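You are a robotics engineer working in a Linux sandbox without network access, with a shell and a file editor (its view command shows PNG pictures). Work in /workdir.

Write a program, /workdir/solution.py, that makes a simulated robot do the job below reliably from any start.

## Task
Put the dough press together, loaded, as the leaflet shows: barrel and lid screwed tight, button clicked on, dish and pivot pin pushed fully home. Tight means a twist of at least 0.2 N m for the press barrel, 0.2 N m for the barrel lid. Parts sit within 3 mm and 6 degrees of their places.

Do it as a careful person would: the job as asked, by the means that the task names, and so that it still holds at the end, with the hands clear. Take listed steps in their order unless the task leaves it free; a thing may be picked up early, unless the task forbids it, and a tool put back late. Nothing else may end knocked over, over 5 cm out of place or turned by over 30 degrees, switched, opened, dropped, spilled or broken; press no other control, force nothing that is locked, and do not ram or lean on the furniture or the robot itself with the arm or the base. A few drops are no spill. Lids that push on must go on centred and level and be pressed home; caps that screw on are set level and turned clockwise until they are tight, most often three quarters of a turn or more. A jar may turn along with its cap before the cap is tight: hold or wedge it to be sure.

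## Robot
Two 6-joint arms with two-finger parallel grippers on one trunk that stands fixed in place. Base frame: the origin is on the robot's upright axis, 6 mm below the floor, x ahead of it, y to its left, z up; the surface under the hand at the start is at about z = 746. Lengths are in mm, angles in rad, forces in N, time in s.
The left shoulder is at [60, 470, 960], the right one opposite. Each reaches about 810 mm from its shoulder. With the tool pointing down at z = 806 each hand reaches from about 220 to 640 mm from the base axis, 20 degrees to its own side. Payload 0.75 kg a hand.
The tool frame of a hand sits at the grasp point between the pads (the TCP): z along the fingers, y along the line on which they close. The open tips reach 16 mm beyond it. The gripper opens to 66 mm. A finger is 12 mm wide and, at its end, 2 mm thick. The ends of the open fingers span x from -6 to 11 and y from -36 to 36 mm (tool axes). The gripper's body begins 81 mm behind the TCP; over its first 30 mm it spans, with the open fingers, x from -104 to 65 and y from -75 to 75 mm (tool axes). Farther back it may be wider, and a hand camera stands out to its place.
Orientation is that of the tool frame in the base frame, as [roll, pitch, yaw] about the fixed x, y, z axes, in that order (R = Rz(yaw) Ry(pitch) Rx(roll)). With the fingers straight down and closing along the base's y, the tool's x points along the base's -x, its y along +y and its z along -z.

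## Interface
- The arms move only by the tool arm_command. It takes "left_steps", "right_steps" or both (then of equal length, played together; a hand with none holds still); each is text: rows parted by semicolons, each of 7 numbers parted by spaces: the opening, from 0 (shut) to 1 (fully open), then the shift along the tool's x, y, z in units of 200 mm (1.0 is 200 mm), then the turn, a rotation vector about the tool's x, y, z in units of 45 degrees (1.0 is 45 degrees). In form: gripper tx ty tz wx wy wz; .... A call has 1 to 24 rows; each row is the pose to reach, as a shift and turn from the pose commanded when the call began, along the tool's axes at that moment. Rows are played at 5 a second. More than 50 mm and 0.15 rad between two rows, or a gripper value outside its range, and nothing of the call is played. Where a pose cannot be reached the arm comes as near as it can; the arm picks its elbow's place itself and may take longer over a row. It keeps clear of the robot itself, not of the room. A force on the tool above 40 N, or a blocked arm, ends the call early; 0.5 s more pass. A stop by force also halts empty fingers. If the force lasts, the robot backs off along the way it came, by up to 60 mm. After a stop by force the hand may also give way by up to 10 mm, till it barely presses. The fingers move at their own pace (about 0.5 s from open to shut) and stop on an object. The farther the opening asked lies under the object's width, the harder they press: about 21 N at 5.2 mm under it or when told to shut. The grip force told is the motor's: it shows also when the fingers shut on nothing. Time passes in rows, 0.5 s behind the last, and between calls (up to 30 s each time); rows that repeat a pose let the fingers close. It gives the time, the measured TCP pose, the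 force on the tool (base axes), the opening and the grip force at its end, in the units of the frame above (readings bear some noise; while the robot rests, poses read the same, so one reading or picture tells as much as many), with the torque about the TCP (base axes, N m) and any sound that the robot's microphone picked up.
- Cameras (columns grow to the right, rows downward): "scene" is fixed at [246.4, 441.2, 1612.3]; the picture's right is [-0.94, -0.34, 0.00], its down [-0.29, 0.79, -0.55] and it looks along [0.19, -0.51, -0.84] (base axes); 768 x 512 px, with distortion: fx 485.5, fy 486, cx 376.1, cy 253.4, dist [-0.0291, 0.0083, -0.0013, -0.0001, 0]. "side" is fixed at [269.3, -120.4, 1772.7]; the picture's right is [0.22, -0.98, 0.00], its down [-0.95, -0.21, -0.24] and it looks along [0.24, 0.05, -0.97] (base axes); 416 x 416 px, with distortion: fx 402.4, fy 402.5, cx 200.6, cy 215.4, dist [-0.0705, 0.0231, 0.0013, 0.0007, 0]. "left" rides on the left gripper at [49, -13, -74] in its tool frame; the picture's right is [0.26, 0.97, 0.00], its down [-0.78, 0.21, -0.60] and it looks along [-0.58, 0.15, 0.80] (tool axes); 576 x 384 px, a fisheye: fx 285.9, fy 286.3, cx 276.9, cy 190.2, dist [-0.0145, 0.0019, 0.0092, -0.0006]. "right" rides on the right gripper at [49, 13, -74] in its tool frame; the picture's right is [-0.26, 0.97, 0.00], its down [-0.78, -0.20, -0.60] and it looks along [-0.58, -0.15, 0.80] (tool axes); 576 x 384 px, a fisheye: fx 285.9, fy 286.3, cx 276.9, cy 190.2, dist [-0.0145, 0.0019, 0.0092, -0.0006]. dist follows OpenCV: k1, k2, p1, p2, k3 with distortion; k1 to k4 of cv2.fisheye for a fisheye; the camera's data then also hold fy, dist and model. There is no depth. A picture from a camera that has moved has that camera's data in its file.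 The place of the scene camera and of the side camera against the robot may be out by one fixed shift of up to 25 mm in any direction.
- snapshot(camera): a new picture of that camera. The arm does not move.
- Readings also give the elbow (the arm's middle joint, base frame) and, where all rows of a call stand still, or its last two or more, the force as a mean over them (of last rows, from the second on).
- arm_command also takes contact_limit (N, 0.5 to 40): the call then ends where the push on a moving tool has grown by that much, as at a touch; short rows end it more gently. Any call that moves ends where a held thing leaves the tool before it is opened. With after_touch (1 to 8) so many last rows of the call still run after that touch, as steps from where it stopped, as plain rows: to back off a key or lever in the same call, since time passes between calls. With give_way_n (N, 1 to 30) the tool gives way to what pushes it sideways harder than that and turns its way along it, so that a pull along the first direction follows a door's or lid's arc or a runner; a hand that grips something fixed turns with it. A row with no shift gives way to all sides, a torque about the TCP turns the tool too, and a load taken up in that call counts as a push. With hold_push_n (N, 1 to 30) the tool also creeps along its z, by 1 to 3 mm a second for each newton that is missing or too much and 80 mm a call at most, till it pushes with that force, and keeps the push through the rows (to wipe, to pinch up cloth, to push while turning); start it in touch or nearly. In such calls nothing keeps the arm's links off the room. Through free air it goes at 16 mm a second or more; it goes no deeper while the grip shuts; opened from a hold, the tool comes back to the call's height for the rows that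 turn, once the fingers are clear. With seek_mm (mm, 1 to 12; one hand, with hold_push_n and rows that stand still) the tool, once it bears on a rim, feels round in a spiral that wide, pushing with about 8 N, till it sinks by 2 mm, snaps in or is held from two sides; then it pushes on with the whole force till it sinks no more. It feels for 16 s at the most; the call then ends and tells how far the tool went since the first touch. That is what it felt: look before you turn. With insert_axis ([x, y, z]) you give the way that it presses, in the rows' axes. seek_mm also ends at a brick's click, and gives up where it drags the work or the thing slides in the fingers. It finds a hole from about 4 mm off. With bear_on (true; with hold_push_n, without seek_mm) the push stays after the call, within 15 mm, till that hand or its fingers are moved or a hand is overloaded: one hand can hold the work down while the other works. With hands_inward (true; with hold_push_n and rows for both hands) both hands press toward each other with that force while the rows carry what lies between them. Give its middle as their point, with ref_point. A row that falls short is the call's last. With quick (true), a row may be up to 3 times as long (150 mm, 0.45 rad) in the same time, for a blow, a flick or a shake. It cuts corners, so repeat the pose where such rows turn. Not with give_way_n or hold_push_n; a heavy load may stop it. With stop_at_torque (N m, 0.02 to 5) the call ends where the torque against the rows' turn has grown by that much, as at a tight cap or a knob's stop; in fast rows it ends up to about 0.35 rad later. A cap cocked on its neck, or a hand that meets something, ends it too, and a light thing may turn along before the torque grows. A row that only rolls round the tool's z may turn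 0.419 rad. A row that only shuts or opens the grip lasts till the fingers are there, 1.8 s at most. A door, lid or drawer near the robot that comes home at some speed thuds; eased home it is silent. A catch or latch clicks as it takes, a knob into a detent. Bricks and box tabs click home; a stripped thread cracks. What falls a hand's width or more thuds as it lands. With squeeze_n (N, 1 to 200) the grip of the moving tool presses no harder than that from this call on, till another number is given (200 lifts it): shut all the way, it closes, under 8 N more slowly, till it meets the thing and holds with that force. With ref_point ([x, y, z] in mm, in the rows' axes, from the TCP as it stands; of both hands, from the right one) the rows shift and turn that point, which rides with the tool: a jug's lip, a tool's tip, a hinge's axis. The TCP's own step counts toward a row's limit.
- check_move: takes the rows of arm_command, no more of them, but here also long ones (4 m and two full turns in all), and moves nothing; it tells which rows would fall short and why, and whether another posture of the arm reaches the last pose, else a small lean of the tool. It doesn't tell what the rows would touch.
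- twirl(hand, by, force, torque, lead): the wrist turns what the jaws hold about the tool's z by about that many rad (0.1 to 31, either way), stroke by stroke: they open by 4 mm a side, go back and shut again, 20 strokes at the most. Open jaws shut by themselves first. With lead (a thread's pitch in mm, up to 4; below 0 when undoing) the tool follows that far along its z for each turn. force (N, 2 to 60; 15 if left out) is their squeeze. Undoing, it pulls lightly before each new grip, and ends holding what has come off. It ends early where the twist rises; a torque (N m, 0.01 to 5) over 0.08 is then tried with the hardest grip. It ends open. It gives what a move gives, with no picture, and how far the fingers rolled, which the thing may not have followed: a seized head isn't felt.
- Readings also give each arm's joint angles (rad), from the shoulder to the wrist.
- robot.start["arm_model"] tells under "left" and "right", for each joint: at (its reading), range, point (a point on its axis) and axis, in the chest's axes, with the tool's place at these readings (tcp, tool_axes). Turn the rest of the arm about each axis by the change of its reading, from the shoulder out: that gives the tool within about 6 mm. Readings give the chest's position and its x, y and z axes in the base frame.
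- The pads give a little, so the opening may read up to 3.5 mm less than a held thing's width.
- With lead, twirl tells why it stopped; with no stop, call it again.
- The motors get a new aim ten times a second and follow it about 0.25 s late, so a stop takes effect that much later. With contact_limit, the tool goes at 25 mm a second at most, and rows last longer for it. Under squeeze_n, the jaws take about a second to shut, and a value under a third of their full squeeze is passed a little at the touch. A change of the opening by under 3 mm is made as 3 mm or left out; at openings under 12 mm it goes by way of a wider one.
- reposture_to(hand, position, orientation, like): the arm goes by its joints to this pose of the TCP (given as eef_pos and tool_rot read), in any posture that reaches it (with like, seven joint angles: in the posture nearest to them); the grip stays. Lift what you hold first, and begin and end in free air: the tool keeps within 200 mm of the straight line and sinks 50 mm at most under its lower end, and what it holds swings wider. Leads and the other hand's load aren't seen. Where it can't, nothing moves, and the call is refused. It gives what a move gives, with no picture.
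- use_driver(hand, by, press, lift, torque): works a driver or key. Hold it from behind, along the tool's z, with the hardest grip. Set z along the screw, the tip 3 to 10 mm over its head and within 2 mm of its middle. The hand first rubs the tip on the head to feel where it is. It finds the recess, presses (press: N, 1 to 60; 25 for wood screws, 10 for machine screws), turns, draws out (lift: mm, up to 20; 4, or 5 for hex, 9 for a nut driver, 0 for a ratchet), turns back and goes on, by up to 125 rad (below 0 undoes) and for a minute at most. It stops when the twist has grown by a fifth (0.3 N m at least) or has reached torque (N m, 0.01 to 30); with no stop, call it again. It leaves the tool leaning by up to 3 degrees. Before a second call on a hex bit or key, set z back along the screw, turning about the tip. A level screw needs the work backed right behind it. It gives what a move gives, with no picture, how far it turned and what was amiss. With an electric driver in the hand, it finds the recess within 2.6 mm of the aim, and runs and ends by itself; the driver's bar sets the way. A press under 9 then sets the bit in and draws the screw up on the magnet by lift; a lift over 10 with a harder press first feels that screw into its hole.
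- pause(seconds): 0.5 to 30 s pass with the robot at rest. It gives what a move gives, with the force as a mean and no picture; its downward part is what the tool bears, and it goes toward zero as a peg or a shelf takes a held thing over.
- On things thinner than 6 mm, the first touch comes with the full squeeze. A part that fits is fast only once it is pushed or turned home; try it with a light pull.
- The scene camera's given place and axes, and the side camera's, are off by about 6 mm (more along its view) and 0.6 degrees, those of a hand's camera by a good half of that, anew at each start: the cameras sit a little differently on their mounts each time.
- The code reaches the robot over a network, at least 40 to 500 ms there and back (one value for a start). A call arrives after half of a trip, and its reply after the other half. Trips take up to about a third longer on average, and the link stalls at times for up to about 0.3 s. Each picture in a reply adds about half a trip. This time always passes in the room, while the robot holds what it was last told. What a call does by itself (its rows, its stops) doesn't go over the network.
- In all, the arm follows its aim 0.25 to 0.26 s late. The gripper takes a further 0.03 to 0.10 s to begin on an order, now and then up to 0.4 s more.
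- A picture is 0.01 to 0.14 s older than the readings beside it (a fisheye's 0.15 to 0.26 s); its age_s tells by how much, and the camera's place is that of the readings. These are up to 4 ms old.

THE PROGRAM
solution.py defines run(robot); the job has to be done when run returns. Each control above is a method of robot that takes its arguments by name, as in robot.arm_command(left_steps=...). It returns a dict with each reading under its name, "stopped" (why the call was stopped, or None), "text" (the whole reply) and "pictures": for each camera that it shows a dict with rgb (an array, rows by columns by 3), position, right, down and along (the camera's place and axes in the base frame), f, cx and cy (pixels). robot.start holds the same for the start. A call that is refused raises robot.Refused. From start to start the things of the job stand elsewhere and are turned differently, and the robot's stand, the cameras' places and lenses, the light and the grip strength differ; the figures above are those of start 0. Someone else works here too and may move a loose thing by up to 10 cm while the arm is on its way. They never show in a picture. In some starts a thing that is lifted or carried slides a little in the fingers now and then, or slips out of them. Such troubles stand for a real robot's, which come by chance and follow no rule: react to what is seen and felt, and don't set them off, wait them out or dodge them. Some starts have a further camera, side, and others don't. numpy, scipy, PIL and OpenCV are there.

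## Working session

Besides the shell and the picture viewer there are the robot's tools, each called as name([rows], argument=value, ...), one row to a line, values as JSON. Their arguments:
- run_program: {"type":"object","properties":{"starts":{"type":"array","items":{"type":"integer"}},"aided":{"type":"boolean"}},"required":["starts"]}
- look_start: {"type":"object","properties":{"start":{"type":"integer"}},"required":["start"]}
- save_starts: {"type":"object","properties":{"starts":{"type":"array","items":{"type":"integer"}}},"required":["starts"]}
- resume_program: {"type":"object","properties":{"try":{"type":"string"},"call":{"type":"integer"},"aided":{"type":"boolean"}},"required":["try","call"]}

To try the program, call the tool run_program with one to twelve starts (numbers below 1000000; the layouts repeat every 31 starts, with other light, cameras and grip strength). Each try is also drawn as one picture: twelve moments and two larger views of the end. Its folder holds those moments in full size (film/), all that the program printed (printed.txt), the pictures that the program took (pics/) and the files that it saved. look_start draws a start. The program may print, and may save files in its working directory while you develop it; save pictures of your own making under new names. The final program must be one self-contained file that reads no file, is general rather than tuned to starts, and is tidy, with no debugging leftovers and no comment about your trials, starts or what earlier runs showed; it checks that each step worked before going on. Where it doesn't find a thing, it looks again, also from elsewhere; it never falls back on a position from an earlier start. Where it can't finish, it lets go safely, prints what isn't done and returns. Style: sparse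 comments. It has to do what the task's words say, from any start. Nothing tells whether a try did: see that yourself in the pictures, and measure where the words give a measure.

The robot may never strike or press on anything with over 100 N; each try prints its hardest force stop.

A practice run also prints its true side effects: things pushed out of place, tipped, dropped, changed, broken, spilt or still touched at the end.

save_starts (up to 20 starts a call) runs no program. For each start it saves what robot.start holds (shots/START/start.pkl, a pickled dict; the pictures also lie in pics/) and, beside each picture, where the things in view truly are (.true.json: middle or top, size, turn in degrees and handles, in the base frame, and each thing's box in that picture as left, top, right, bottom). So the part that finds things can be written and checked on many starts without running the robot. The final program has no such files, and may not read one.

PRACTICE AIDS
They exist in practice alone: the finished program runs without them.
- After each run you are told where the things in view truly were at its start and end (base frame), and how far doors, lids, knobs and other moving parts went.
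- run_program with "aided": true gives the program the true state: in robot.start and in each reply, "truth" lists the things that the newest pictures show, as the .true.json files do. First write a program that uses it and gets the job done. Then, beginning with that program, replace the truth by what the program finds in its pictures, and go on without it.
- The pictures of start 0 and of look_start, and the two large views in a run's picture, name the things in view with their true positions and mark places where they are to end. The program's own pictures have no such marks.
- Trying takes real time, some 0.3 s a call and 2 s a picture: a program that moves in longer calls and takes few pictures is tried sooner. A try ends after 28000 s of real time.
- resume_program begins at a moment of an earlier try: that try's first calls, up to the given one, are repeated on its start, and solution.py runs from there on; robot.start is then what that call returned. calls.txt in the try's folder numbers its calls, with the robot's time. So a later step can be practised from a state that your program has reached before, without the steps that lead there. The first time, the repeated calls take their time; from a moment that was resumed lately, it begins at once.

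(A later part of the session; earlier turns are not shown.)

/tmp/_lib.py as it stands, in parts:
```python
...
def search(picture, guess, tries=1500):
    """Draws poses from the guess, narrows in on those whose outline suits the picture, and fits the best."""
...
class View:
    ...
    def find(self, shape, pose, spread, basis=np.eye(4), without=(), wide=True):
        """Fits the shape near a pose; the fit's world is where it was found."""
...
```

run_program(starts=[106,107,108,109,110,111,112,113,114,115,116,117], aided=true)

```text
start 106: the program ran to its end; ended at 1340 s after 652 calls; force stops 0; side effects: none; picture: runs/062_start106/film.png
truly, at the start (base frame, mm): dough press stand middle [548.0, -45.0, 852.0], turned -103.0 degrees; catch dish middle [423.0, 121.0, 757.0], turned -5.0 degrees; noodle die middle [336.0, 7.0, 756.0], turned -132.0 degrees; dough roll middle [603.0, 216.0, 774.0], turned -116.0 degrees; plunger middle [367.0, -90.0, 777.0], turned -65.0 degrees; press lever middle [677.0, -274.0, 760.0], turned -92.0 degrees; pivot pin middle [539.0, -270.0, 763.0], turned -129.0 degrees; press barrel middle [691.0, -68.0, 778.0], turned -144.0 degrees; barrel lid middle [383.0, -186.0, 759.0], turned -18.0 degrees; thrust button middle [490.0, -175.0, 757.0], turned -102.0 degrees; dough saucer middle [603.0, 216.0, 755.0], turned -116.0 degrees; pin cradle middle [536.0, -270.0, 757.0], turned -127.0 degrees
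truly, at the end (base frame, mm): dough press stand middle [418.0, 26.0, 852.0], turned -59.0 degrees; catch dish middle [392.0, 37.0, 772.0], turned 121.0 degrees; noodle die middle [411.0, 47.0, 821.0], turned 3.0 degrees; dough roll middle [413.0, 49.0, 848.0], turned -132.0 degrees; plunger middle [411.0, 47.0, 896.0], turned -67.0 degrees; press lever middle [403.0, 62.0, 942.0], turned -59.0 degrees; pivot pin middle [443.0, -17.0, 942.0], turned -60.0 degrees; press barrel middle [411.0, 48.0, 849.0], turned -166.0 degrees; barrel lid middle [411.0, 48.0, 891.0], turned 47.0 degrees; thrust button middle [411.0, 47.0, 926.0], turned -26.0 degrees; pink tray middle [368.0, -599.0, 764.0], turned -96.0 degrees; folded teal t-shirt middle [581.0, 475.0, 779.0]; folded grey t-shirt middle [575.0, 469.0, 759.0]; blue tiffin tin middle [575.0, -525.0, 770.0], turned -6.0 degrees; pin cradle middle [536.0, -270.0, 757.0], turned -128.0 degrees; tiffin lid middle [558.0, -684.0, 763.0], turned -96.0 degrees

start 107: the program ran to its end; ended at 1192 s after 637 calls; force stops 0; side effects: none; picture: runs/062_start107/film.png
truly, at the start (base frame, mm): dough press stand middle [434.0, -93.0, 848.0], turned 58.0 degrees; catch dish middle [362.0, 294.0, 753.0], turned 49.0 degrees; noodle die middle [370.0, 180.0, 752.0], turned 137.0 degrees; dough roll middle [495.0, 236.0, 770.0], turned -81.0 degrees; plunger middle [280.0, -125.0, 773.0], turned 37.0 degrees; press lever middle [606.0, -167.0, 756.0], turned -70.0 degrees; pivot pin middle [460.0, -293.0, 759.0], turned -112.0 degrees; press barrel middle [524.0, 100.0, 773.0], turned 98.0 degrees; barrel lid middle [320.0, -282.0, 754.0], turned 152.0 degrees; thrust button middle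 [260.0, 4.0, 753.0], turned 119.0 degrees; pin cradle middle [457.0, -294.0, 753.0], turned -111.0 degrees; dough saucer middle [495.0, 236.0, 751.0], turned -81.0 degrees
truly, at the end (base frame, mm): dough press stand middle [412.0, 44.0, 848.0], turned -28.0 degrees; catch dish middle [383.0, 40.0, 768.0], turned 152.0 degrees; noodle die middle [394.0, 59.0, 817.0], turned 19.0 degrees; dough roll middle [392.0, 59.0, 843.0], turned -111.0 degrees; plunger middle [394.0, 59.0, 891.0], turned -43.0 degrees; press lever middle [380.0, 66.0, 936.0], turned -28.0 degrees; pivot pin middle [455.0, 20.0, 938.0], turned -29.0 degrees; press barrel middle [394.0, 59.0, 845.0], turned -151.0 degrees; barrel lid middle [394.0, 59.0, 887.0], turned -131.0 degrees; thrust button middle [394.0, 59.0, 920.0], turned -154.0 degrees; folded teal t-shirt middle [459.0, 507.0, 774.0]; folded grey t-shirt middle [454.0, 500.0, 754.0]; pink tray middle [385.0, -586.0, 760.0], turned -89.0 degrees; pin cradle middle [457.0, -293.0, 753.0], turned -111.0 degrees; blue tiffin tin middle [581.0, -486.0, 766.0], turned 1.0 degrees; dough saucer middle [495.0, 236.0, 751.0], turned -81.0 degrees

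start 108: the program ran to its end; ended at 1230 s after 618 calls; force stops 0; side effects: none; picture: runs/062_start108/film.png
truly, at the start (base frame, mm): dough press stand middle [544.0, 120.0, 845.0], turned -8.0 degrees; catch dish middle [337.0, 244.0, 750.0], turned -160.0 degrees; noodle die middle [570.0, 263.0, 749.0], turned 106.0 degrees; dough roll middle [473.0, 273.0, 767.0], turned -87.0 degrees; plunger middle [237.0, 67.0, 770.0], turned -16.0 degrees; press lever middle [609.0, -125.0, 753.0], turned -79.0 degrees; pivot pin middle [488.0, -262.0, 756.0], turned -117.0 degrees; press barrel middle [493.0, -48.0, 770.0], turned 129.0 degrees; barrel lid middle [377.0, 30.0, 751.0], turned -82.0 degrees; thrust button middle [360.0, 132.0, 750.0], turned 79.0 degrees; dough saucer middle [473.0, 273.0, 748.0], turned -87.0 degrees; pin cradle middle [485.0, -262.0, 750.0], turned -116.0 degrees
truly, at the end (base frame, mm): dough press stand middle [398.0, 29.0, 845.0], turned -24.0 degrees; catch dish middle [369.0, 24.0, 765.0], turned -24.0 degrees; noodle die middle [380.0, 43.0, 814.0], turned 111.0 degrees; dough roll middle [379.0, 41.0, 841.0], turned -112.0 degrees; plunger middle [379.0, 43.0, 889.0], turned 50.0 degrees; press lever middle [365.0, 50.0, 934.0], turned -24.0 degrees; pivot pin middle [443.0, 9.0, 935.0], turned -25.0 degrees; press barrel middle [379.0, 43.0, 842.0], turned -142.0 degrees; barrel lid middle [379.0, 43.0, 884.0], turned -153.0 degrees; thrust button middle [379.0, 44.0, 918.0], turned 111.0 degrees; folded teal t-shirt middle [436.0, 500.0, 771.0]; folded grey t-shirt middle [431.0, 494.0, 751.0]; pink tray middle [379.0, -593.0, 757.0], turned -88.0 degrees; blue tiffin tin middle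 [573.0, -490.0, 763.0], turned 2.0 degrees; dough saucer middle [472.0, 273.0, 748.0], turned -87.0 degrees; pin cradle middle [486.0, -261.0, 750.0], turned -116.0 degrees

start 109: the program ran to its end; ended at 1062 s after 563 calls; force stops 0; side effects: none; picture: runs/062_start109/film.png
truly, at the start (base frame, mm): dough press stand middle [477.0, 100.0, 835.0], turned 9.0 degrees; catch dish middle [295.0, 314.0, 740.0], turned 12.0 degrees; noodle die middle [389.0, 244.0, 739.0], turned -63.0 degrees; dough roll middle [420.0, 356.0, 757.0], turned -95.0 degrees; plunger middle [274.0, -68.0, 760.0], turned 57.0 degrees; press lever middle [497.0, -147.0, 743.0], turned -113.0 degrees; pivot pin middle [362.0, -203.0, 746.0], turned -113.0 degrees; press barrel middle [611.0, 277.0, 761.0], turned -125.0 degrees; barrel lid middle [236.0, -186.0, 741.0], turned 17.0 degrees; thrust button middle [237.0, 75.0, 740.0], turned 106.0 degrees; dough saucer middle [420.0, 356.0, 738.0], turned -95.0 degrees; pin cradle middle [359.0, -204.0, 740.0], turned -112.0 degrees; leaflet middle [678.0, -50.0, 864.0], turned -93.0 degrees
truly, at the end (base frame, mm): dough press stand middle [392.0, -1.0, 835.0], turned -38.0 degrees; catch dish middle [364.0, 0.0, 755.0], turned 142.0 degrees; plunger middle [377.0, 18.0, 879.0], turned 121.0 degrees; press lever middle [365.0, 26.0, 924.0], turned -37.0 degrees; pivot pin middle [431.0, -31.0, 925.0], turned -39.0 degrees; press barrel middle [377.0, 17.0, 832.0], turned -173.0 degrees; barrel lid middle [377.0, 17.0, 874.0], turned -98.0 degrees; thrust button middle [377.0, 18.0, 908.0], turned -82.0 degrees; pink tray middle [295.0, -489.0, 747.0], turned -94.0 degrees; dough saucer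 middle [420.0, 356.0, 738.0], turned -95.0 degrees; blue tiffin tin middle [500.0, -409.0, 753.0], turned -4.0 degrees; folded teal t-shirt middle [475.0, 591.0, 761.0]; folded grey t-shirt middle [469.0, 585.0, 741.0]; tiffin lid middle [488.0, -569.0, 746.0], turned -94.0 degrees; pin cradle middle [359.0, -204.0, 740.0], turned -112.0 degrees

start 110: the program ran to its end; ended at 1338 s after 585 calls; force stops 0; side effects: none; picture: runs/062_start110/film.png
truly, at the start (base frame, mm): dough press stand middle [591.0, 105.0, 850.0], turned -132.0 degrees; catch dish middle [312.0, 370.0, 756.0], turned -176.0 degrees; noodle die middle [289.0, -6.0, 755.0], turned 157.0 degrees; dough roll middle [457.0, 304.0, 772.0], turned -97.0 degrees; plunger middle [311.0, 154.0, 776.0], turned -76.0 degrees; press lever middle [607.0, -207.0, 759.0], turned -107.0 degrees; pivot pin middle [342.0, -185.0, 761.0], turned -117.0 degrees; press barrel middle [519.0, -72.0, 776.0], turned -2.0 degrees; barrel lid middle [400.0, -49.0, 757.0], turned -160.0 degrees; thrust button middle [423.0, -217.0, 756.0], turned -61.0 degrees; pin cradle middle [339.0, -185.0, 755.0], turned -116.0 degrees; dough saucer middle [457.0, 304.0, 754.0], turned -97.0 degrees
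truly, at the end (base frame, mm): dough press stand middle [377.0, 29.0, 850.0], turned -86.0 degrees; catch dish middle [359.0, 50.0, 771.0], turned 94.0 degrees; noodle die middle [381.0, 52.0, 820.0], turned -146.0 degrees; plunger middle [381.0, 52.0, 894.0], turned -43.0 degrees; press lever middle [380.0, 67.0, 939.0], turned -86.0 degrees; pivot pin middle [380.0, -20.0, 941.0], turned -87.0 degrees; press barrel middle [381.0, 52.0, 848.0], turned 29.0 degrees; barrel lid middle [381.0, 52.0, 889.0], turned 97.0 degrees; thrust button middle [381.0, 52.0, 923.0], turned 17.0 degrees; pink tray middle [337.0, -544.0, 762.0], turned -95.0 degrees; folded teal t-shirt middle [532.0, 533.0, 777.0]; blue tiffin tin middle [543.0, -467.0, 768.0], turned -5.0 degrees; dough saucer middle [457.0, 304.0, 754.0], turned -97.0 degrees; folded grey t-shirt middle [526.0, 528.0, 757.0]; tiffin lid middle [529.0, -626.0, 761.0], turned -95.0 degrees; pin cradle middle [339.0, -185.0, 755.0], turned -115.0 degrees

start 111: the program ran to its end; ended at 1693 s after 953 calls; force stops 0; side effects: none; picture: runs/062_start111/film.png
truly, at the start (base frame, mm): dough press stand middle [454.0, 86.0, 836.0], turned -28.0 degrees; catch dish middle [341.0, 364.0, 741.0], turned -172.0 degrees; noodle die middle [292.0, 135.0, 740.0], turned 178.0 degrees; dough roll middle [489.0, 282.0, 758.0], turned -122.0 degrees; plunger middle [342.0, -188.0, 761.0], turned -137.0 degrees; press lever middle [653.0, -119.0, 744.0], turned -89.0 degrees; pivot pin middle [395.0, -94.0, 747.0], turned -92.0 degrees; press barrel middle [648.0, 46.0, 762.0], turned -118.0 degrees; barrel lid middle [527.0, -91.0, 742.0], turned -110.0 degrees; thrust button middle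 [427.0, -205.0, 741.0], turned 161.0 degrees; pin cradle middle [392.0, -95.0, 741.0], turned -90.0 degrees; dough saucer middle [489.0, 282.0, 739.0], turned -122.0 degrees
truly, at the end (base frame, mm): dough press stand middle [441.0, 71.0, 836.0], turned -47.0 degrees; catch dish middle [414.0, 76.0, 756.0], turned 133.0 degrees; noodle die middle [430.0, 91.0, 805.0], turned 72.0 degrees; dough roll middle [429.0, 89.0, 832.0], turned -138.0 degrees; plunger middle [430.0, 91.0, 880.0], turned -48.0 degrees; press lever middle [431.0, 89.0, 930.0], turned -52.0 degrees; pivot pin middle [395.0, -93.0, 747.0], turned -93.0 degrees; press barrel middle [429.0, 91.0, 833.0], turned -153.0 degrees; barrel lid middle [429.0, 91.0, 875.0], turned -86.0 degrees; thrust button middle [430.0, 91.0, 909.0], turned -109.0 degrees; folded teal t-shirt middle [493.0, 570.0, 762.0]; folded grey t-shirt middle [487.0, 564.0, 743.0]; pink tray middle [413.0, -522.0, 748.0], turned -89.0 degrees; dough saucer middle [489.0, 281.0, 739.0], turned -122.0 degrees; blue tiffin tin middle [609.0, -423.0, 754.0], turned 1.0 degrees; tiffin lid middle [612.0, -583.0, 747.0], turned -89.0 degrees
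Gave up because the lever is not to be seen. Not done: the lever, the pin, the last look at the dish.

start 112: the program ran to its end; ended at 1086 s after 597 calls; force stops 0; side effects: none; picture: runs/062_start112/film.png
truly, at the start (base frame, mm): dough press stand middle [549.0, 51.0, 836.0], turned 59.0 degrees; catch dish middle [263.0, 68.0, 742.0], turned -26.0 degrees; noodle die middle [372.0, 99.0, 741.0], turned 62.0 degrees; dough roll middle [520.0, 236.0, 758.0], turned -97.0 degrees; plunger middle [379.0, -19.0, 762.0], turned -69.0 degrees; press lever middle [540.0, -178.0, 745.0], turned -130.0 degrees; pivot pin middle [336.0, -261.0, 747.0], turned -98.0 degrees; press barrel middle [370.0, 282.0, 762.0], turned 20.0 degrees; barrel lid middle [244.0, -229.0, 743.0], turned 68.0 degrees; thrust button middle [393.0, -170.0, 742.0], turned -63.0 degrees; pin cradle middle [333.0, -262.0, 741.0], turned -97.0 degrees; dough saucer middle [520.0, 236.0, 740.0], turned -97.0 degrees
truly, at the end (base frame, mm): dough press stand middle [422.0, 30.0, 836.0], turned -41.0 degrees; catch dish middle [393.0, 32.0, 757.0], turned -41.0 degrees; noodle die middle [409.0, 48.0, 806.0], turned -40.0 degrees; dough roll middle [407.0, 50.0, 833.0], turned -118.0 degrees; plunger middle [408.0, 48.0, 881.0], turned -10.0 degrees; press lever middle [397.0, 58.0, 927.0], turned -41.0 degrees; pivot pin middle [459.0, -3.0, 926.0], turned -42.0 degrees; press barrel middle [408.0, 48.0, 834.0], turned -160.0 degrees; barrel lid middle [408.0, 48.0, 876.0], turned -138.0 degrees; thrust button middle [409.0, 48.0, 911.0], turned 1.0 degrees; blue tiffin tin middle [499.0, -489.0, 754.0], turned -7.0 degrees; folded teal t-shirt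 middle [516.0, 511.0, 763.0]; folded grey t-shirt middle [510.0, 506.0, 743.0]; pink tray middle [291.0, -560.0, 748.0], turned -97.0 degrees; pin cradle middle [333.0, -262.0, 741.0], turned -97.0 degrees; tiffin lid middle [480.0, -648.0, 747.0], turned -97.0 degrees

start 113: the program ran to its end; ended at 1265 s after 635 calls; force stops 0; side effects: none; picture: runs/062_start113/film.png
truly, at the start (base frame, mm): dough press stand middle [594.0, 38.0, 841.0], turned -8.0 degrees; catch dish middle [444.0, 308.0, 747.0], turned -124.0 degrees; noodle die middle [442.0, 161.0, 746.0], turned -168.0 degrees; dough roll middle [623.0, 198.0, 763.0], turned -107.0 degrees; plunger middle [445.0, -86.0, 767.0], turned -105.0 degrees; press lever middle [580.0, -150.0, 750.0], turned -116.0 degrees; pivot pin middle [478.0, -190.0, 752.0], turned -126.0 degrees; press barrel middle [391.0, 55.0, 767.0], turned 100.0 degrees; barrel lid middle [365.0, -206.0, 748.0], turned 4.0 degrees; thrust button middle [472.0, 32.0, 747.0], turned 118.0 degrees; pin cradle middle [476.0, -190.0, 746.0], turned -125.0 degrees; dough saucer middle [623.0, 198.0, 745.0], turned -107.0 degrees
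truly, at the end (base frame, mm): dough press stand middle [456.0, 79.0, 841.0], turned -24.0 degrees; catch dish middle [429.0, 73.0, 762.0], turned 156.0 degrees; noodle die middle [438.0, 93.0, 811.0], turned 2.0 degrees; dough roll middle [438.0, 96.0, 838.0], turned -126.0 degrees; plunger middle [438.0, 94.0, 886.0], turned -10.0 degrees; press lever middle [424.0, 100.0, 931.0], turned -24.0 degrees; pivot pin middle [502.0, 59.0, 931.0], turned -26.0 degrees; press barrel middle [438.0, 93.0, 839.0], turned -144.0 degrees; barrel lid middle [438.0, 93.0, 880.0], turned 94.0 degrees; thrust button middle [438.0, 94.0, 915.0], turned 153.0 degrees; pink tray middle [361.0, -541.0, 753.0], turned -96.0 degrees; folded teal t-shirt middle [565.0, 535.0, 768.0]; blue tiffin tin middle [568.0, -465.0, 759.0], turned -6.0 degrees; folded grey t-shirt middle [559.0, 529.0, 748.0]; tiffin lid middle [552.0, -625.0, 752.0], turned -96.0 degrees; pin cradle middle [477.0, -189.0, 746.0], turned -126.0 degrees

start 114: the program ran to its end; ended at 1107 s after 573 calls; force stops 0; side effects: none; picture: runs/062_start114/film.png
truly, at the start (base frame, mm): dough press stand middle [529.0, 160.0, 835.0], turned -88.0 degrees; catch dish middle [426.0, 422.0, 741.0], turned -81.0 degrees; noodle die middle [373.0, 253.0, 740.0], turned 139.0 degrees; dough roll middle [561.0, 342.0, 757.0], turned -90.0 degrees; plunger middle [350.0, -124.0, 761.0], turned -21.0 degrees; press lever middle [541.0, -44.0, 744.0], turned -95.0 degrees; pivot pin middle [443.0, -136.0, 746.0], turned -101.0 degrees; press barrel middle [334.0, 102.0, 761.0], turned -12.0 degrees; barrel lid middle [473.0, -16.0, 742.0], turned 19.0 degrees; thrust button middle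 [616.0, -184.0, 741.0], turned -137.0 degrees; pin cradle middle [440.0, -137.0, 740.0], turned -100.0 degrees; blue tiffin tin middle [543.0, -376.0, 753.0], turned -5.0 degrees; pink tray middle [337.0, -453.0, 747.0], turned -95.0 degrees; dough saucer middle [561.0, 342.0, 739.0], turned -90.0 degrees
truly, at the end (base frame, mm): dough press stand middle [402.0, 88.0, 835.0], turned -58.0 degrees; catch dish middle [376.0, 98.0, 756.0], turned -58.0 degrees; noodle die middle [394.0, 109.0, 805.0], turned 79.0 degrees; dough roll middle [395.0, 107.0, 831.0], turned -122.0 degrees; plunger middle [394.0, 109.0, 879.0], turned 42.0 degrees; press lever middle [387.0, 123.0, 924.0], turned -58.0 degrees; pivot pin middle [427.0, 45.0, 926.0], turned -59.0 degrees; press barrel middle [394.0, 109.0, 833.0], turned 58.0 degrees; barrel lid middle [394.0, 109.0, 874.0], turned 56.0 degrees; thrust button middle [394.0, 109.0, 908.0], turned -177.0 degrees; pink tray middle [337.0, -453.0, 747.0], turned -95.0 degrees; blue tiffin tin middle [543.0, -376.0, 753.0], turned -5.0 degrees; tiffin lid middle [528.0, -535.0, 746.0], turned -95.0 degrees; dough saucer middle [561.0, 342.0, 739.0], turned -90.0 degrees; folded teal t-shirt middle [533.0, 624.0, 762.0]; folded grey t-shirt middle [527.0, 618.0, 742.0]

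start 115: the program ran to its end; ended at 1132 s after 631 calls; force stops 0; side effects: none; picture: runs/062_start115/film.png
truly, at the start (base frame, mm): dough press stand middle [486.0, 87.0, 841.0], turned 91.0 degrees; catch dish middle [377.0, 326.0, 747.0], turned -98.0 degrees; noodle die middle [270.0, 254.0, 746.0], turned 124.0 degrees; dough roll middle [505.0, 271.0, 763.0], turned -106.0 degrees; plunger middle [362.0, -61.0, 767.0], turned 121.0 degrees; press lever middle [519.0, -200.0, 750.0], turned -109.0 degrees; pivot pin middle [375.0, -186.0, 752.0], turned -129.0 degrees; press barrel middle [307.0, 105.0, 767.0], turned -83.0 degrees; barrel lid middle [264.0, -122.0, 748.0], turned -63.0 degrees; thrust button middle [377.0, 201.0, 747.0], turned -122.0 degrees; blue tiffin tin middle [492.0, -456.0, 759.0], turned -5.0 degrees; pink tray middle [286.0, -533.0, 753.0], turned -95.0 degrees; tiffin lid middle [477.0, -616.0, 752.0], turned -95.0 degrees; dough saucer middle [505.0, 271.0, 745.0], turned -106.0 degrees; pin cradle middle [372.0, -185.0, 746.0], turned -128.0 degrees; leaflet middle [694.0, -19.0, 871.0], turned -96.0 degrees
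truly, at the end (base frame, mm): dough press stand middle [397.0, 20.0, 841.0], turned -49.0 degrees; catch dish middle [369.0, 27.0, 762.0], turned -49.0 degrees; noodle die middle [386.0, 40.0, 811.0], turned -19.0 degrees; dough roll middle [384.0, 42.0, 838.0], turned -131.0 degrees; plunger middle [386.0, 40.0, 886.0], turned 115.0 degrees; press lever middle [376.0, 52.0, 931.0], turned -49.0 degrees; pivot pin middle [429.0, -18.0, 931.0], turned -50.0 degrees; press barrel middle [386.0, 40.0, 839.0], turned -177.0 degrees; barrel lid middle [386.0, 40.0, 880.0], turned 86.0 degrees; thrust button middle [386.0, 40.0, 915.0], turned -81.0 degrees; blue tiffin tin middle [492.0, -456.0, 759.0], turned -5.0 degrees; folded teal t-shirt middle [484.0, 544.0, 768.0]; pink tray middle [286.0, -533.0, 753.0], turned -95.0 degrees; folded grey t-shirt middle [478.0, 538.0, 748.0]; tiffin lid middle [477.0, -616.0, 752.0], turned -95.0 degrees; dough saucer middle [505.0, 271.0, 745.0], turned -106.0 degrees

start 116: the program ran to its end; ended at 1558 s after 722 calls; force stops 0; side effects: none; picture: runs/062_start116/film.png
truly, at the start (base frame, mm): dough press stand middle [533.0, 63.0, 852.0], turned -59.0 degrees; catch dish middle [279.0, 242.0, 757.0], turned 94.0 degrees; noodle die middle [354.0, 159.0, 756.0], turned 82.0 degrees; dough roll middle [415.0, 304.0, 774.0], turned -81.0 degrees; plunger middle [351.0, -43.0, 777.0], turned -105.0 degrees; press lever middle [569.0, -174.0, 760.0], turned -99.0 degrees; pivot pin middle [371.0, -188.0, 763.0], turned -92.0 degrees; press barrel middle [259.0, 102.0, 778.0], turned 5.0 degrees; barrel lid middle [465.0, -297.0, 758.0], turned 4.0 degrees; thrust button middle [457.0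, -215.0, 757.0], turned 53.0 degrees; pin cradle middle [369.0, -189.0, 757.0], turned -91.0 degrees; dough saucer middle [415.0, 304.0, 755.0], turned -81.0 degrees; blue tiffin tin middle [514.0, -438.0, 770.0], turned -4.0 degrees; pink tray middle [310.0, -520.0, 764.0], turned -94.0 degrees
truly, at the end (base frame, mm): dough press stand middle [458.0, 89.0, 852.0], turned -19.0 degrees; catch dish middle [432.0, 80.0, 772.0], turned 161.0 degrees; noodle die middle [438.0, 101.0, 821.0], turned 27.0 degrees; dough roll middle [438.0, 99.0, 848.0], turned -98.0 degrees; plunger middle [438.0, 101.0, 896.0], turned -140.0 degrees; press lever middle [423.0, 107.0, 941.0], turned -19.0 degrees; pivot pin middle [504.0, 73.0, 942.0], turned -19.0 degrees; press barrel middle [438.0, 101.0, 849.0], turned -83.0 degrees; barrel lid middle [438.0, 101.0, 891.0], turned -46.0 degrees; thrust button middle [438.0, 101.0, 925.0], turned 3.0 degrees; pink tray middle [310.0, -520.0, 764.0], turned -94.0 degrees; folded teal t-shirt middle [481.0, 561.0, 778.0]; blue tiffin tin middle [514.0, -438.0, 770.0], turned -4.0 degrees; dough saucer middle [415.0, 304.0, 755.0], turned -81.0 degrees; folded grey t-shirt middle [475.0, 556.0, 758.0]; tiffin lid middle [503.0, -598.0, 763.0], turned -94.0 degrees

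start 117: the program ran to its end; ended at 1029 s after 534 calls; force stops 0; side effects: none; picture: runs/062_start117/film.png
truly, at the start (base frame, mm): dough press stand middle [387.0, 71.0, 836.0], turned -128.0 degrees; catch dish middle [283.0, 324.0, 742.0], turned -102.0 degrees; noodle die middle [283.0, 227.0, 740.0], turned -80.0 degrees; dough roll middle [424.0, 269.0, 758.0], turned -93.0 degrees; plunger middle [498.0, -149.0, 762.0], turned 81.0 degrees; press lever middle [593.0, -210.0, 744.0], turned -76.0 degrees; pivot pin middle [401.0, -135.0, 747.0], turned -85.0 degrees; press barrel middle [566.0, 194.0, 762.0], turned -17.0 degrees; barrel lid middle [573.0, -26.0, 743.0], turned 0.0 degrees; thrust button middle [458.0, -277.0, 741.0], turned 138.0 degrees; pin cradle middle [399.0, -137.0, 741.0], turned -84.0 degrees; dough saucer middle [424.0, 269.0, 740.0], turned -93.0 degrees
truly, at the end (base frame, mm): dough press stand middle [356.0, 2.0, 836.0], turned -99.0 degrees; catch dish middle [343.0, 25.0, 757.0], turned -99.0 degrees; noodle die middle [364.0, 23.0, 805.0], turned 51.0 degrees; dough roll middle [365.0, 22.0, 832.0], turned -121.0 degrees; plunger middle [365.0, 23.0, 880.0], turned 117.0 degrees; press lever middle [365.0, 39.0, 926.0], turned -97.0 degrees; pivot pin middle [348.0, -47.0, 926.0], turned -99.0 degrees; press barrel middle [365.0, 23.0, 833.0], turned 22.0 degrees; barrel lid middle [365.0, 23.0, 875.0], turned -98.0 degrees; thrust button middle [365.0, 23.0, 910.0], turned -156.0 degrees; folded teal t-shirt middle [399.0, 517.0, 763.0]; folded grey t-shirt middle [394.0, 510.0, 743.0]; pink tray middle [388.0, -578.0, 748.0], turned -85.0 degrees; dough saucer middle [424.0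, 269.0, 740.0], turned -93.0 degrees; blue tiffin tin middle [578.0, -467.0, 754.0], turned 5.0 degrees; tiffin lid middle [591.0, -627.0, 747.0], turned -85.0 degrees
```

```bash
cd /workdir; for r in runs/062*; do echo $r $(grep -a "SEEN dough" $r/out.txt); grep -a -E "TROUBLE" $r/out.txt | sed -E "s/stopped in row.*left the tool; the commanded pose is now the measured one/slip/" | cut -c1-170; done; ls runs/062_start111/cp*
```

```text
runs/062_start106 389 SEEN dough [-0.99 1.65 3.08] [-0.28 -0.06 0. ] 0.81
98 TROUBLE Trouble('the die is not where it was') place_stand>set_aside>pick>take_hold
runs/062_start107 330 SEEN dough [-3.01 -1.23 1.63] [-0.21 -0.02 0. ] 0.86
532 TROUBLE Stopped('the left arm stopped: slip') lay_lever_in>line_up>travel>follow>send
runs/062_start108 357 SEEN dough [-0.49 -1.33 2.03] [-0.18 0.17 0. ] 0.77
runs/062_start109 297 SEEN dough [-1.29 0.3 1.28] [-0.19 0.07 0. ] 0.82
runs/062_start110 328 SEEN dough [-0.19 -2.03 2.34] [ 0.19 -0.04 0. ] 0.82
runs/062_start111 305 SEEN dough [-0.25 -2.1 2.42] [0.22 0.08 0. ] 0.88
554 TROUBLE Trouble('the lever is not in its place') lay_lever_in>inspect>unfit
636 TROUBLE Trouble('the lever is not in its place') lay_lever_in>inspect>unfit
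720 TROUBLE Trouble('the lever is not in its place') lay_lever_in>inspect>unfit
806 TROUBLE Trouble('the lever is not in its place') lay_lever_in>inspect>unfit
897 TROUBLE Trouble('the lever is not in its place') lay_lever_in>inspect>unfit
950 TROUBLE Trouble('the lever is not to be seen') take_stock>look_around>locate
runs/062_start112 350 SEEN dough [-3. 0.15 1.52] [ 0.09 -0.13 0. ] 0.92
runs/062_start113 369 SEEN dough [-2.27 2.81 1.29] [-0.16 -0.09 0. ] 0.86
73 TROUBLE Trouble('the plunger is not where it was') place_stand>set_aside>pick>take_hold
runs/062_start114 314 SEEN dough [ 1.36 -0.81 2.74] [ 0.19 0.28 -0. ] 0.76
runs/062_start115 380 SEEN dough [-3.55 -1.11 0.26] [ 0.06 -0.12 0. ] 0.84
runs/062_start116 386 SEEN dough [-1.37 -2.25 2.35] [ 0.27 -0.05 -0. ] 0.86
178 TROUBLE Trouble('the barrel is not where it was') screw_barrel_on>fetch>pick>take_hold
632 TROUBLE Trouble('the stand gave way to the pin') push_pin_home
runs/062_start117 291 SEEN dough [ 0.7 -1.15 2.38] [0.01 0.15 0. ] 0.93
runs/062_start111/cp_115_slide_dish_in.pkl
runs/062_start111/cp_141_seat_die.pkl
runs/062_start111/cp_278_screw_barrel_on.pkl
runs/062_start111/cp_306_load_dough.pkl
runs/062_start111/cp_334_insert_plunger.pkl
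runs/062_start111/cp_454_screw_lid_on.pkl
runs/062_start111/cp_486_click_button_on.pkl
runs/062_start111/cp_77_place_stand.pkl
```

```bash
cd /workdir && awk '$1>=486 && $1<=556' runs/062_start111/out.txt | grep -a -v -E "  fit" | cut -c1-175 | sed -E 's/ +/ /g' | tail -75; echo; awk '$1>556' runs/062_start111/out.txt | grep -a -E "SEEN|LOCATE lever|FETCH|ASIDE" -A1 | grep -a -E "SEEN|TRUE|LOCATE lever|FETCH|ASIDE"| cut -c1-150
```

```text
503 glide right [ 584.11 -141.82 748.49] miss [1.42 1.12 2.59] [ 0.35 -0.13 -0.22] F [-10.6 -5.5 3.2] [-0.02 0.08 0.01] w 30.00 
504 grip right 0 11.70 24.20 
505 glide right [ 584.11 -141.82 793.49] miss [0.56 0.78 1.7 ] [ 0.43 -0.21 -0.34] F [14.5 5.4 -6.4] [ 0.04 -0.12 -0.08] w 11.70 
506 held lever score 0.72 0.54 n 184 moved [-1.18 -0.05 0.46] [ 0.52 -0.16 0.25]
507 travel right [294.96 -50.21 796.16] q [0.93 0.49 1.94 0.99 0.37 1.62] vias 1 miss [1.77 1.75 0.45] w 11.70 
508 glide right [294.96 -50.21 759.16] miss [1.08 1.27 1.17] [ 0.37 -0.24 0.03] F [0. 0. 1.3] [0.01 0.1 0.13] w 11.70 
509 glide right [294.96 -50.21 748.16] miss [0.98 2.27 3.96] [ 0.57 -0.26 -0.04] F [-3.7 -6.4 6.6] [-0.15 0.16 0.15] w 11.70 
511 grip right 30.20 30.60 0.20 
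512 glide right [295.44 -48.11 797.01] miss [-0.59 0.92 -0. ] [-0.01 -0.01 0.38] F [ 3.7 4.8 -5.3] [ 0.01 -0.11 -0.11] w 30.60 
512 FETCH lever left tilt -0.00 cost 0.28 seat 0.05 0.05
513 travel right [ 380. -440. 961.23] q [ 0.1 -0.18 2.11 -0.01 1.01 0.09] vias 0 miss [ 0.78 -0.5 0.67] w 30.60 
514 travel left [295. -46.05 798.62] q [-1.14 0.99 0.83 -0.01 1.35 0.37] vias 2 miss [-2.01 -0.49 -0.41] w 65.70 
516 glide left [295.76 -44.47 792.52] miss [ 0.05 -0.71 -0.62] [-0.13 -0.04 -0.06] F [ 7. -15.2 -2.7] [ 0.2 0.07 -0.01] w 29.70 
517 glide left [295.76 -44.47 761.52] miss [-0.18 -0.73 2.87] [-0.24 -0.03 -0.11] F [-0.2 -1.6 3.4] [0.18 0.09 0.01] w 29.70 
518 glide left [295.76 -44.47 753.52] miss [-0.63 0.84 -1.41] [0.26 0.23 0.12] F [-5.5 12.8 2.5] [ 0. 0.01 -0.01] w 29.70 
519 grip left 0 11.70 24.10 
520 glide left [295.76 -44.47 798.52] miss [ 0.67 0.76 -0.62] [-0.13 -0.04 0.12] F [ 1.9 -4.1 -5.8] [-0.19 -0.13 0. ] w 11.70 
521 held lever score 0.93 0.67 n 116 moved [-0.6 0.27 -2.84] [-0.11 -0.36 0.08]
522 travel left [403.3 118.77 963.87] q [-0.79 0.49 1.19 -0.03 1.46 -0.01] vias 1 miss [-1.92 0.28 -2.39] w 11.70 
523 glide left [403.3 118.77 939.87] miss [-0.49 -1.3 -0.72] [-0.1 -0.01 0.04] F [ 1.5 -1.5 0.9] [ 0.09 0.19 -0.01] w 11.70 
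524 held lever score 0.84 0.57 n 97 moved [ 0. -0. 0.] [-0. 0. 0.01]
525 glide left [405.73 114.84 939.62] miss [-0.31 0.61 0.52] [-0.03 0.06 -0.27] F [-6.8 8.1 -4.4] [-0.22 -0.11 0.02] w 11.70 
526 held lever score 0.83 0.56 n 95 moved [-0. -0. -0.] [-0. 0. 0.01]
527 glide left [409.13 111.37 939.73] miss [-0.1 0.18 -0.3 ] [0. 0.08 0.02] F [-7.9 7.1 -3.4] [-0.17 -0.11 0.04] w 11.70 
528 glide left [410.48 109.89 939.73] miss [0.07 0.15 0.69] [0.04 0.12 0.14] F [-7.7 8.1 -3.4] [-0.19 -0.09 -0.01] w 11.70 
528 TRUE lever [-39.9 -0.1 200. ] yaw -1 tilt 1 [186. 215.]
529 glide left [413.52 106.68 939.76] miss [-1.15 1.55 0.56] [0.29 0.2 0.04] F [-11.2 13.4 -1.8] [-0.24 -0.16 -0.03] w 11.40 
529 feed 21.57 [0.18 0.16 0.07] [0. 0. 0.]
529 TRUE lever [-37.8 0.7 200. ] yaw -1 tilt 1 [185. 215.]
530 glide left [415.21 104.81 939.76] miss [-2.34 3.33 -1.12] [0.77 0.61 0.05] F [-13.8 15.8 -2.2] [-0.21 -0.13 0.01] w 11.40 
530 feed 21.28 [ 0.43 0.38 -2.51] [0. 0. 0.]
530 TRUE lever [-37.8 0.7 199. ] yaw -1 tilt 2 [182. 215.]
531 glide left [410.12 109.93 941.27] miss [ 0.53 0.41 -1.04] [ 0.17 -0.08 0.03] F [ 9.6 -9.6 -0.8] [ 0.18 0.11 -0.03] w 11.40 
532 glide left [415.52 103.94 941.27] miss [-3.03 3.18 -1.12] [0.93 0.53 0.06] F [-15.4 16.5 -2.4] [-0.24 -0.11 -0.05] w 11.40 
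532 feed 20.79 [-0.25 -0.23 -1.09] [0. 0. 0.]
532 TRUE lever [-37.8 -0.7 200. ] yaw -1 tilt 5 [178. 221.]
533 glide left [410.6 109.7 941.92] miss [ 0.86 0.13 -0.49] [ 0.33 -0.08 0.03] F [ 9.7 -10.2 -1.4] [0.14 0.13 0.01] w 11.40 
534 glide left [416.38 103.3 941.92] miss [-1.8 3.53 -1.98] [ 0.81 0.41 -0.06] F [-15.4 16.2 -2.6] [-0.19 -0.14 -0.03] w 11.40 
534 feed 19.13 [ 0.63 0.57 -1.06] [0. 0. 0.]
534 TRUE lever [-36.4 0.7 199. ] yaw -1 tilt 8 [173. 226.]
535 glide left [417.49 102.07 941.92] miss [-1.8 3.75 -1.89] [ 0.81 0.41 -0.05] F [-15. 16.4 -3.1] [-0.2 -0.18 -0.03] w 11.40 
535 feed 17.65 [ 0.74 0.67 -0.96] [0. 0. 0.]
535 TRUE lever [-36.4 0.7 199. ] yaw -1 tilt 8 [172. 226.]
536 glide left [412.26 106.97 942.26] miss [ 1.52 0.15 -0.74] [ 0.29 -0.12 -0.07] F [ 10.3 -10. -0.6] [ 0.17 0.1 -0.04] w 11.70 
537 glide left [418.42 100.15 942.26] miss [ 0.49 -0.45 -0.19] [ 0.01 -0.09 -0.05] F [-9. 9.7 -3.3] [-0.18 -0.11 -0.01] w 11.70 
537 feed 10.79 [-0.55 -0.49 2.39] [0. 0. 0.]
537 TRUE lever [-28.6 -1.1 201. ] yaw -1 tilt 10 [170. 231.]
538 glide left [423.01 95.06 942.26] miss [-0.09 0.13 -0.31] [ 0.09 -0.01 -0.03] F [-9.3 9.8 -3.3] [-0.23 -0.14 0. ] w 11.70 
538 feed 4.76 [-0.56 -0.5 2.11] [0. 0. 0.]
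538 TRUE lever [-21.5 -0.9 200. ] yaw -1 tilt 10 [170. 230.]
539 glide left [426.89 90.76 942.26] miss [-0.62 0.1 0.35] [ 0.14 0.01 -0.11] F [-7.7 8.8 -3.4] [-0.19 -0.09 -0.01] w 11.70 
539 feed -0.69 [-0.94 -0.85 2.69] [0. 0. 0.]
539 TRUE lever [-16.5 -1.4 201. ] yaw -1 tilt 10 [171. 231.]
540 glide left [428.65 89.9 937.76] miss [-0.31 -0.64 3.96] [-0.11 -0.22 -0.13] F [-6.3 5.4 1.2] [0.01 0.1 0. ] w 11.70 
540 TRUE lever [-13.7 -1.3 200. ] yaw -1 tilt 11 [168. 232.]
541 glide left [429.99 88.42 937.76] miss [-1.56 0.75 2.86] [-0.03 -0.14 -0.13] F [-8.8 7.1 -0.2] [-0.02 0.07 -0.05] w 11.70 
542 glide left [430.32 88.05 935.76] miss [-0.23 -1.13 3.67] [-0.19 -0.31 -0.22] F [-9.9 10. -0.3] [-0.19 -0.1 -0.01] w 11.70 
542 TRUE lever [-11.6 -0.5 197. ] yaw -1 tilt 14 [159. 234.]
543 glide left [430.32 88.05 933.76] miss [ 0.78 -1.07 3.13] [-0.44 -0.46 -0.08] F [-2. 1.1 4.6] [-0.12 -0.18 -0.06] w 11.70 
543 TRUE lever [-10.2 -0.5 194. ] yaw -1 tilt 17 [153. 235.]
544 glide left [429.65 88.79 930.76] miss [ 1.45 -0.8 5.94] [-0.39 -0.51 0.2 ] F [ 4.4 -4.4 -0.4] [-0.06 -0.06 0.01] w 11.70 
544 TRUE lever [-11.6 -0.5 194. ] yaw 0 tilt 17 [153. 235.]
546 grip left 30.20 30.60 0.10 
547 glide left [431. 88.09 981.5 ] miss [ 0.27 1.24 -0.49] [ 0.09 -0.24 0.03] F [ 1.2 -0.9 -4.7] [-0.19 -0.12 0. ] w 30.60 
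547 TRUE lever [-11.6 -0.5 193. ] yaw -1 tilt 17 [152. 235.]
548 travel left [380. 440. 961.23] q [-0.1 -0.18 2.11 -0.01 1.02 -0.16] vias 0 miss [ 0.64 -0.56 -0.31] w 30.60 
549 travel right [360.14 21.6 975.99] q [ 1.03 0.31 1.68 -0.02 0.26 0.02] vias 0 miss [-0.6 -0.78 -0.28] w 65.70 
551 travel right [336.5 46.21 976.11] q [ 1.22 0.39 1.55 -0.83 0.55 1.11] vias 0 miss [ 0.09 -1.17 -0.2 ] w 65.70 
553 travel right [392.32 5.76 976.13] q [ 0.83 0.37 1.58 0.84 0.54 -1.13] vias 0 miss [ 1.47 -1.15 -1.62] w 65.70 
554 SEEN lever [ 4.67 -0.05 -3.05] [-0. -4.76 0.3 ] 0.29
554 TRUE lever [-11.6 -0.5 193. ] yaw -1 tilt 17 [152. 235.]
554 TRUE stand [429.31 90.87 733. ] -47.00 tilt 0
554 TROUBLE Trouble('the lever is not in its place') lay_lever_in>inspect>unfit
555 glide left [380. 440. 961.23] miss [ 0.68 -0.46 -0.18] [0.04 0.29 0.08] F [ 7.9 -1. 0.1] [-0.03 0.23 0.05] w 30.60 
556 glide right [392.32 5.76 976.13] miss [ 0.53 -0.79 -1.67] [-0.37 0.32 -0.32] F [ 6.1 5.7 -2.3] [-0.04 0.11 0.09] w 65.70 

589 LOCATE lever [411.52 107.39] merit 0.31 score 0.48 others [0.31 0.28]
591 FETCH lever left tilt -0.00 cost 0.22 seat 0.05 0.05
636 SEEN lever [1.57 0.01 1.14] [-0.01 -8.32  0.7 ] 0.24
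636 TRUE lever [ -1.   -0.9 196. ] yaw -4 tilt 17 [154. 238.]
671 LOCATE lever [ 479.  -416.9] merit 0.31 score 0.37 others [0.29 0.28]
676 LOCATE lever [424.58  96.47] merit 0.29 score 0.43 others [0.31 0.28]
678 FETCH lever left tilt -12.00 cost 0.29 seat 0.12 0.05
720 SEEN lever [4.6  0.05 1.58] [-0.01 -7.25  0.56] 0.26
720 TRUE lever [  1.1  -0.1 197. ] yaw -5 tilt 17 [155. 238.]
755 LOCATE lever [ 374.75 -417.49] merit 0.34 score 0.43 others [0.31 0.29]
760 LOCATE lever [427.39  94.49] merit 0.31 score 0.47 others [0.34 0.29]
763 FETCH lever left tilt -12.00 cost 0.29 seat 0.12 0.05
806 SEEN lever [ 5.09 -0.04  1.48] [-0.   -7.97  0.85] 0.25
806 TRUE lever [  2.6  -1.5 197. ] yaw -5 tilt 17 [156. 239.]
841 LOCATE lever [457.82 471.34] merit 0.32 score 0.52 others [0.31 0.3 ]
845 LOCATE lever [491.54 471.49] merit 0.31 score 0.53 others [0.32 0.23]
849 LOCATE lever [499.7  471.41] merit 0.30 score 0.47 others [0.32 0.23]
853 LOCATE lever [429.24  92.35] merit 0.23 score 0.34 others [0.32 0.31]
855 FETCH lever left tilt -12.00 cost 0.29 seat 0.12 0.05
897 SEEN lever [-0.81 -0.   -0.41] [-0.   -7.24  0.58] 0.27
897 TRUE lever [  2.5  -0.  197. ] yaw -5 tilt 17 [156. 239.]
934 LOCATE lever [488.51 470.93] merit 0.28 score 0.45 others [0.28 0.27]
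938 LOCATE lever [464.85 469.87] merit 0.28 score 0.43 others [0.28 0.27]
942 LOCATE lever [522.63 471.61] merit 0.27 score 0.39 others [0.28 0.28]
946 LOCATE lever [405.39 475.69] merit 0.22 score 0.33 others [0.28 0.28]
```

```bash
cd /workdir && awk '$1>=591 && $1<=630' runs/062_start111/out.txt | grep -a -E "held|TRUE|feed|grip|fit" | cut -c1-130 | sed -E 's/ +/ /g' | head -50; awk '$1>=521 && $1<=527' runs/062_start111/out.txt | grep -a "fit"; python3 tools/show.py 062_start111:526,550,604,606
```

```text
591 fit ['lever'] score 0.62 n 77 moved [ 9.09 -6.83 1.71] [-0.1 0.04 -7.53]
591 fit ['lever'] score 0.51 n 78 moved [ 9.39 -7.28 -2.14] [-0. 0.03 -8.23]
591 fit ['cradle'] score 0.82 n 159 moved [-2.41 -0.6 1.2 ] [-0.01 -0.05 0.3 ]
591 fit ['cradle'] score 0.84 n 193 moved [-0.26 0.99 -1.04] [ 0.16 0.04 -0.18]
591 fit ['cradle'] score 0.84 n 180 moved [-0.55 -0.38 0.39] [-0.02 -0.08 -0.21]
591 fit ['pin'] score 0.82 n 45 moved [ 0.22 -0.44 -0.5 ] [ 0. 0.01 -1.52]
591 fit ['pin'] score 0.84 n 49 moved [-1.18 0.54 -0.37] [-0. -0.08 -0.33]
591 fit ['pin'] score 0.82 n 45 moved [ 0.1 0.72 -0.19] [-0. -0.01 0.74]
593 fit ['lever'] score 0.68 n 72 moved [-1.74 1.41 1.12] [-0.13 -0.03 0.91]
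593 fit ['lever'] score 0.48 n 88 moved [-1.52 1.43 0.44] [-0.08 -0.1 -0.91]
597 grip left 0 11.70 24.10 
598 feed 41.19 [-0.98 0.51 0. ] [0. 0. 0.]
598 TRUE lever [-12.3 0.2 197. ] yaw 2 tilt 16 [156. 237.]
599 feed 36.17 [0.3 0.04 0. ] [0. 0. 0.]
599 TRUE lever [-11.7 0.9 202. ] yaw 2 tilt 17 [161. 242.]
600 feed 31.54 [0.21 0.02 0. ] [0. 0. 0.]
600 TRUE lever [-11.7 0.9 206. ] yaw 2 tilt 16 [166. 247.]
601 feed 28.42 [0.12 0.21 0. ] [0. 0. 0.]
601 TRUE lever [-11.7 0.9 209. ] yaw 2 tilt 16 [169. 250.]
602 feed 24.72 [0.15 0.08 0. ] [0. 0. 0.]
602 TRUE lever [-11.7 0.9 213. ] yaw 2 tilt 16 [173. 254.]
604 held lever score 0.72 0.51 n 93 moved [-0.11 0.64 -0.24] [-0.12 -1.63 -3.61]
607 held lever score 0.65 0.44 n 70 moved [-0.01 0.01 -0. ] [ 0. -0. -0.]
607 fit ['stand'] score 0.88 n 148 moved [-0.61 0.41 -0.16] [ 0.04 -0.12 -0.21]
609 held lever score 0.70 0.46 n 71 moved [ 0. 0.01 -0. ] [ 0. -0. 0.]
609 fit ['stand'] score 0.89 n 166 moved [-0.26 0.72 -0.46] [-0.01 -0.09 -0.09]
611 TRUE lever [-39.3 0.6 197. ] yaw -5 tilt 15 [159. 236.]
612 feed 19.83 [-0.43 -0.39 0.92] [0. 0. 0.]
612 TRUE lever [-35. -0.6 199. ] yaw -5 tilt 15 [160. 237.]
613 feed 15.78 [-0.46 -0.42 1.13] [0. 0. 0.]
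613 TRUE lever [-30.7 -0.5 199. ] yaw -5 tilt 15 [161. 237.]
614 feed 12.30 [-0.34 -0.31 0.49] [0. 0. 0.]
614 TRUE lever [-26.5 -0.3 198. ] yaw -5 tilt 15 [160. 237.]
615 feed 9.03 [-0.43 -0.4 1.13] [0. 0. 0.]
615 TRUE lever [-23.7 -0.2 199. ] yaw -5 tilt 15 [161. 237.]
616 feed 4.46 [-0.29 -0.26 0.97] [0. 0. 0.]
616 TRUE lever [-19.4 -0.1 199. ] yaw -5 tilt 15 [160. 237.]
617 feed 1.41 [-0.23 -0.21 1.4 ] [0. 0. 0.]
617 TRUE lever [-15.9 -0.7 199. ] yaw -5 tilt 15 [161. 238.]
618 TRUE lever [-11.6 -0.5 197. ] yaw -5 tilt 15 [159. 235.]
619 TRUE lever [-10.2 -0.5 197. ] yaw -5 tilt 15 [159. 235.]
620 TRUE lever [ -8.1 0.3 197. ] yaw -5 tilt 15 [159. 236.]
621 TRUE lever [ -6. -0.3 197. ] yaw -5 tilt 15 [159. 236.]
622 TRUE lever [ -3.9 0.4 197. ] yaw -4 tilt 15 [159. 236.]
623 TRUE lever [ -1.7 -0.2 198. ] yaw -4 tilt 15 [159. 237.]
624 TRUE lever [ -0.3 -0.1 197. ] yaw -4 tilt 17 [156. 238.]
625 TRUE lever [ -0.3 -0.1 196. ] yaw -4 tilt 17 [155. 238.]
626 TRUE lever [ -1. -0.9 196. ] yaw -4 tilt 18 [154. 238.]
628 grip left 30.20 30.60 0.00 
629 TRUE lever [ -1. -0.9 196. ] yaw -4 tilt 17 [154. 238.]
524   fit ['stand'] score 0.85 n 162 moved [-0.54 -0.33 -0.2 ] [-0.07 -0.07  0.31]
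526   fit ['stand'] score 0.86 n 172 moved [-0.57 -0.11 -0.11] [-0.06 -0.06  0.26]
```

View /workdir/v/m.png

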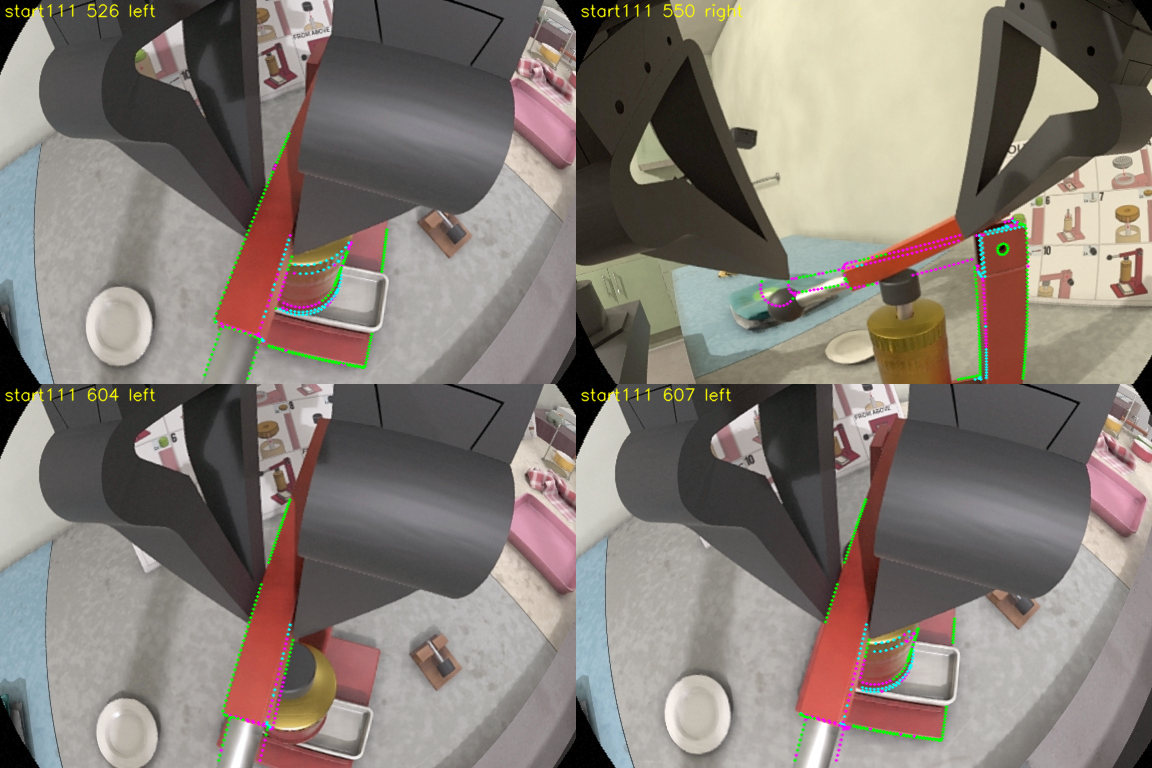

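```bash
cd /workdir && cat > dev/catches.py <<'E'
import re,glob,sys,numpy as np
n=0; Y=[]
for d in sorted(sum((glob.glob('/workdir/runs/'+g) for g in sys.argv[1].split(',')),[])):
    t=open(d+'/out.txt').read()
    if '===== the lever' not in t: continue
    t=t[t.find('===== the lever'):]; t=t[:t.find('SEEN lever')]; t=t[t.rfind('FETCH lever'):]
    side=t.split()[2]; tilt=t.split()[4]
    F=re.findall(r'feed (\S+) \[(.*?)\] \[(.*?)\]\n\d+ TRUE lever \[(.*?)\] yaw (\S+) tilt (\S+)',t); n+=1
    T0=re.search(r'TRUE lever \[(.*?)\] yaw (\S+) tilt (\S+)',t); y=float(T0[1].split()[1])+1.68*float(T0[2]); Y.append((side=='left',y,float(T0[2])))
    if sum(float(f[0])>17 for f in F)>2:
        print(d[-12:],side,tilt,'tip %.1f'%y,' '.join('%.0f/%.1f/t%s'%(float(f[0]),float(f[3].split()[1]),f[5]) for f in F)[:170])
Y=np.array(Y); print(n,[(Y[Y[:,0]==s,1:].mean(0).round(2),Y[Y[:,0]==s,1:].std(0).round(2),(Y[:,0]==s).sum()) for s in (0,1)])
E
python3 dev/catches.py '052*,054*,055*,056*,060*,061*,062*'
```

```text
Traceback (most recent call last):
  File "/workdir/dev/catches.py", line 7, in <module>
    side=t.split()[2]; tilt=t.split()[4]
         ~~~~~~~~~^^^
IndexError: list index out of range
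```

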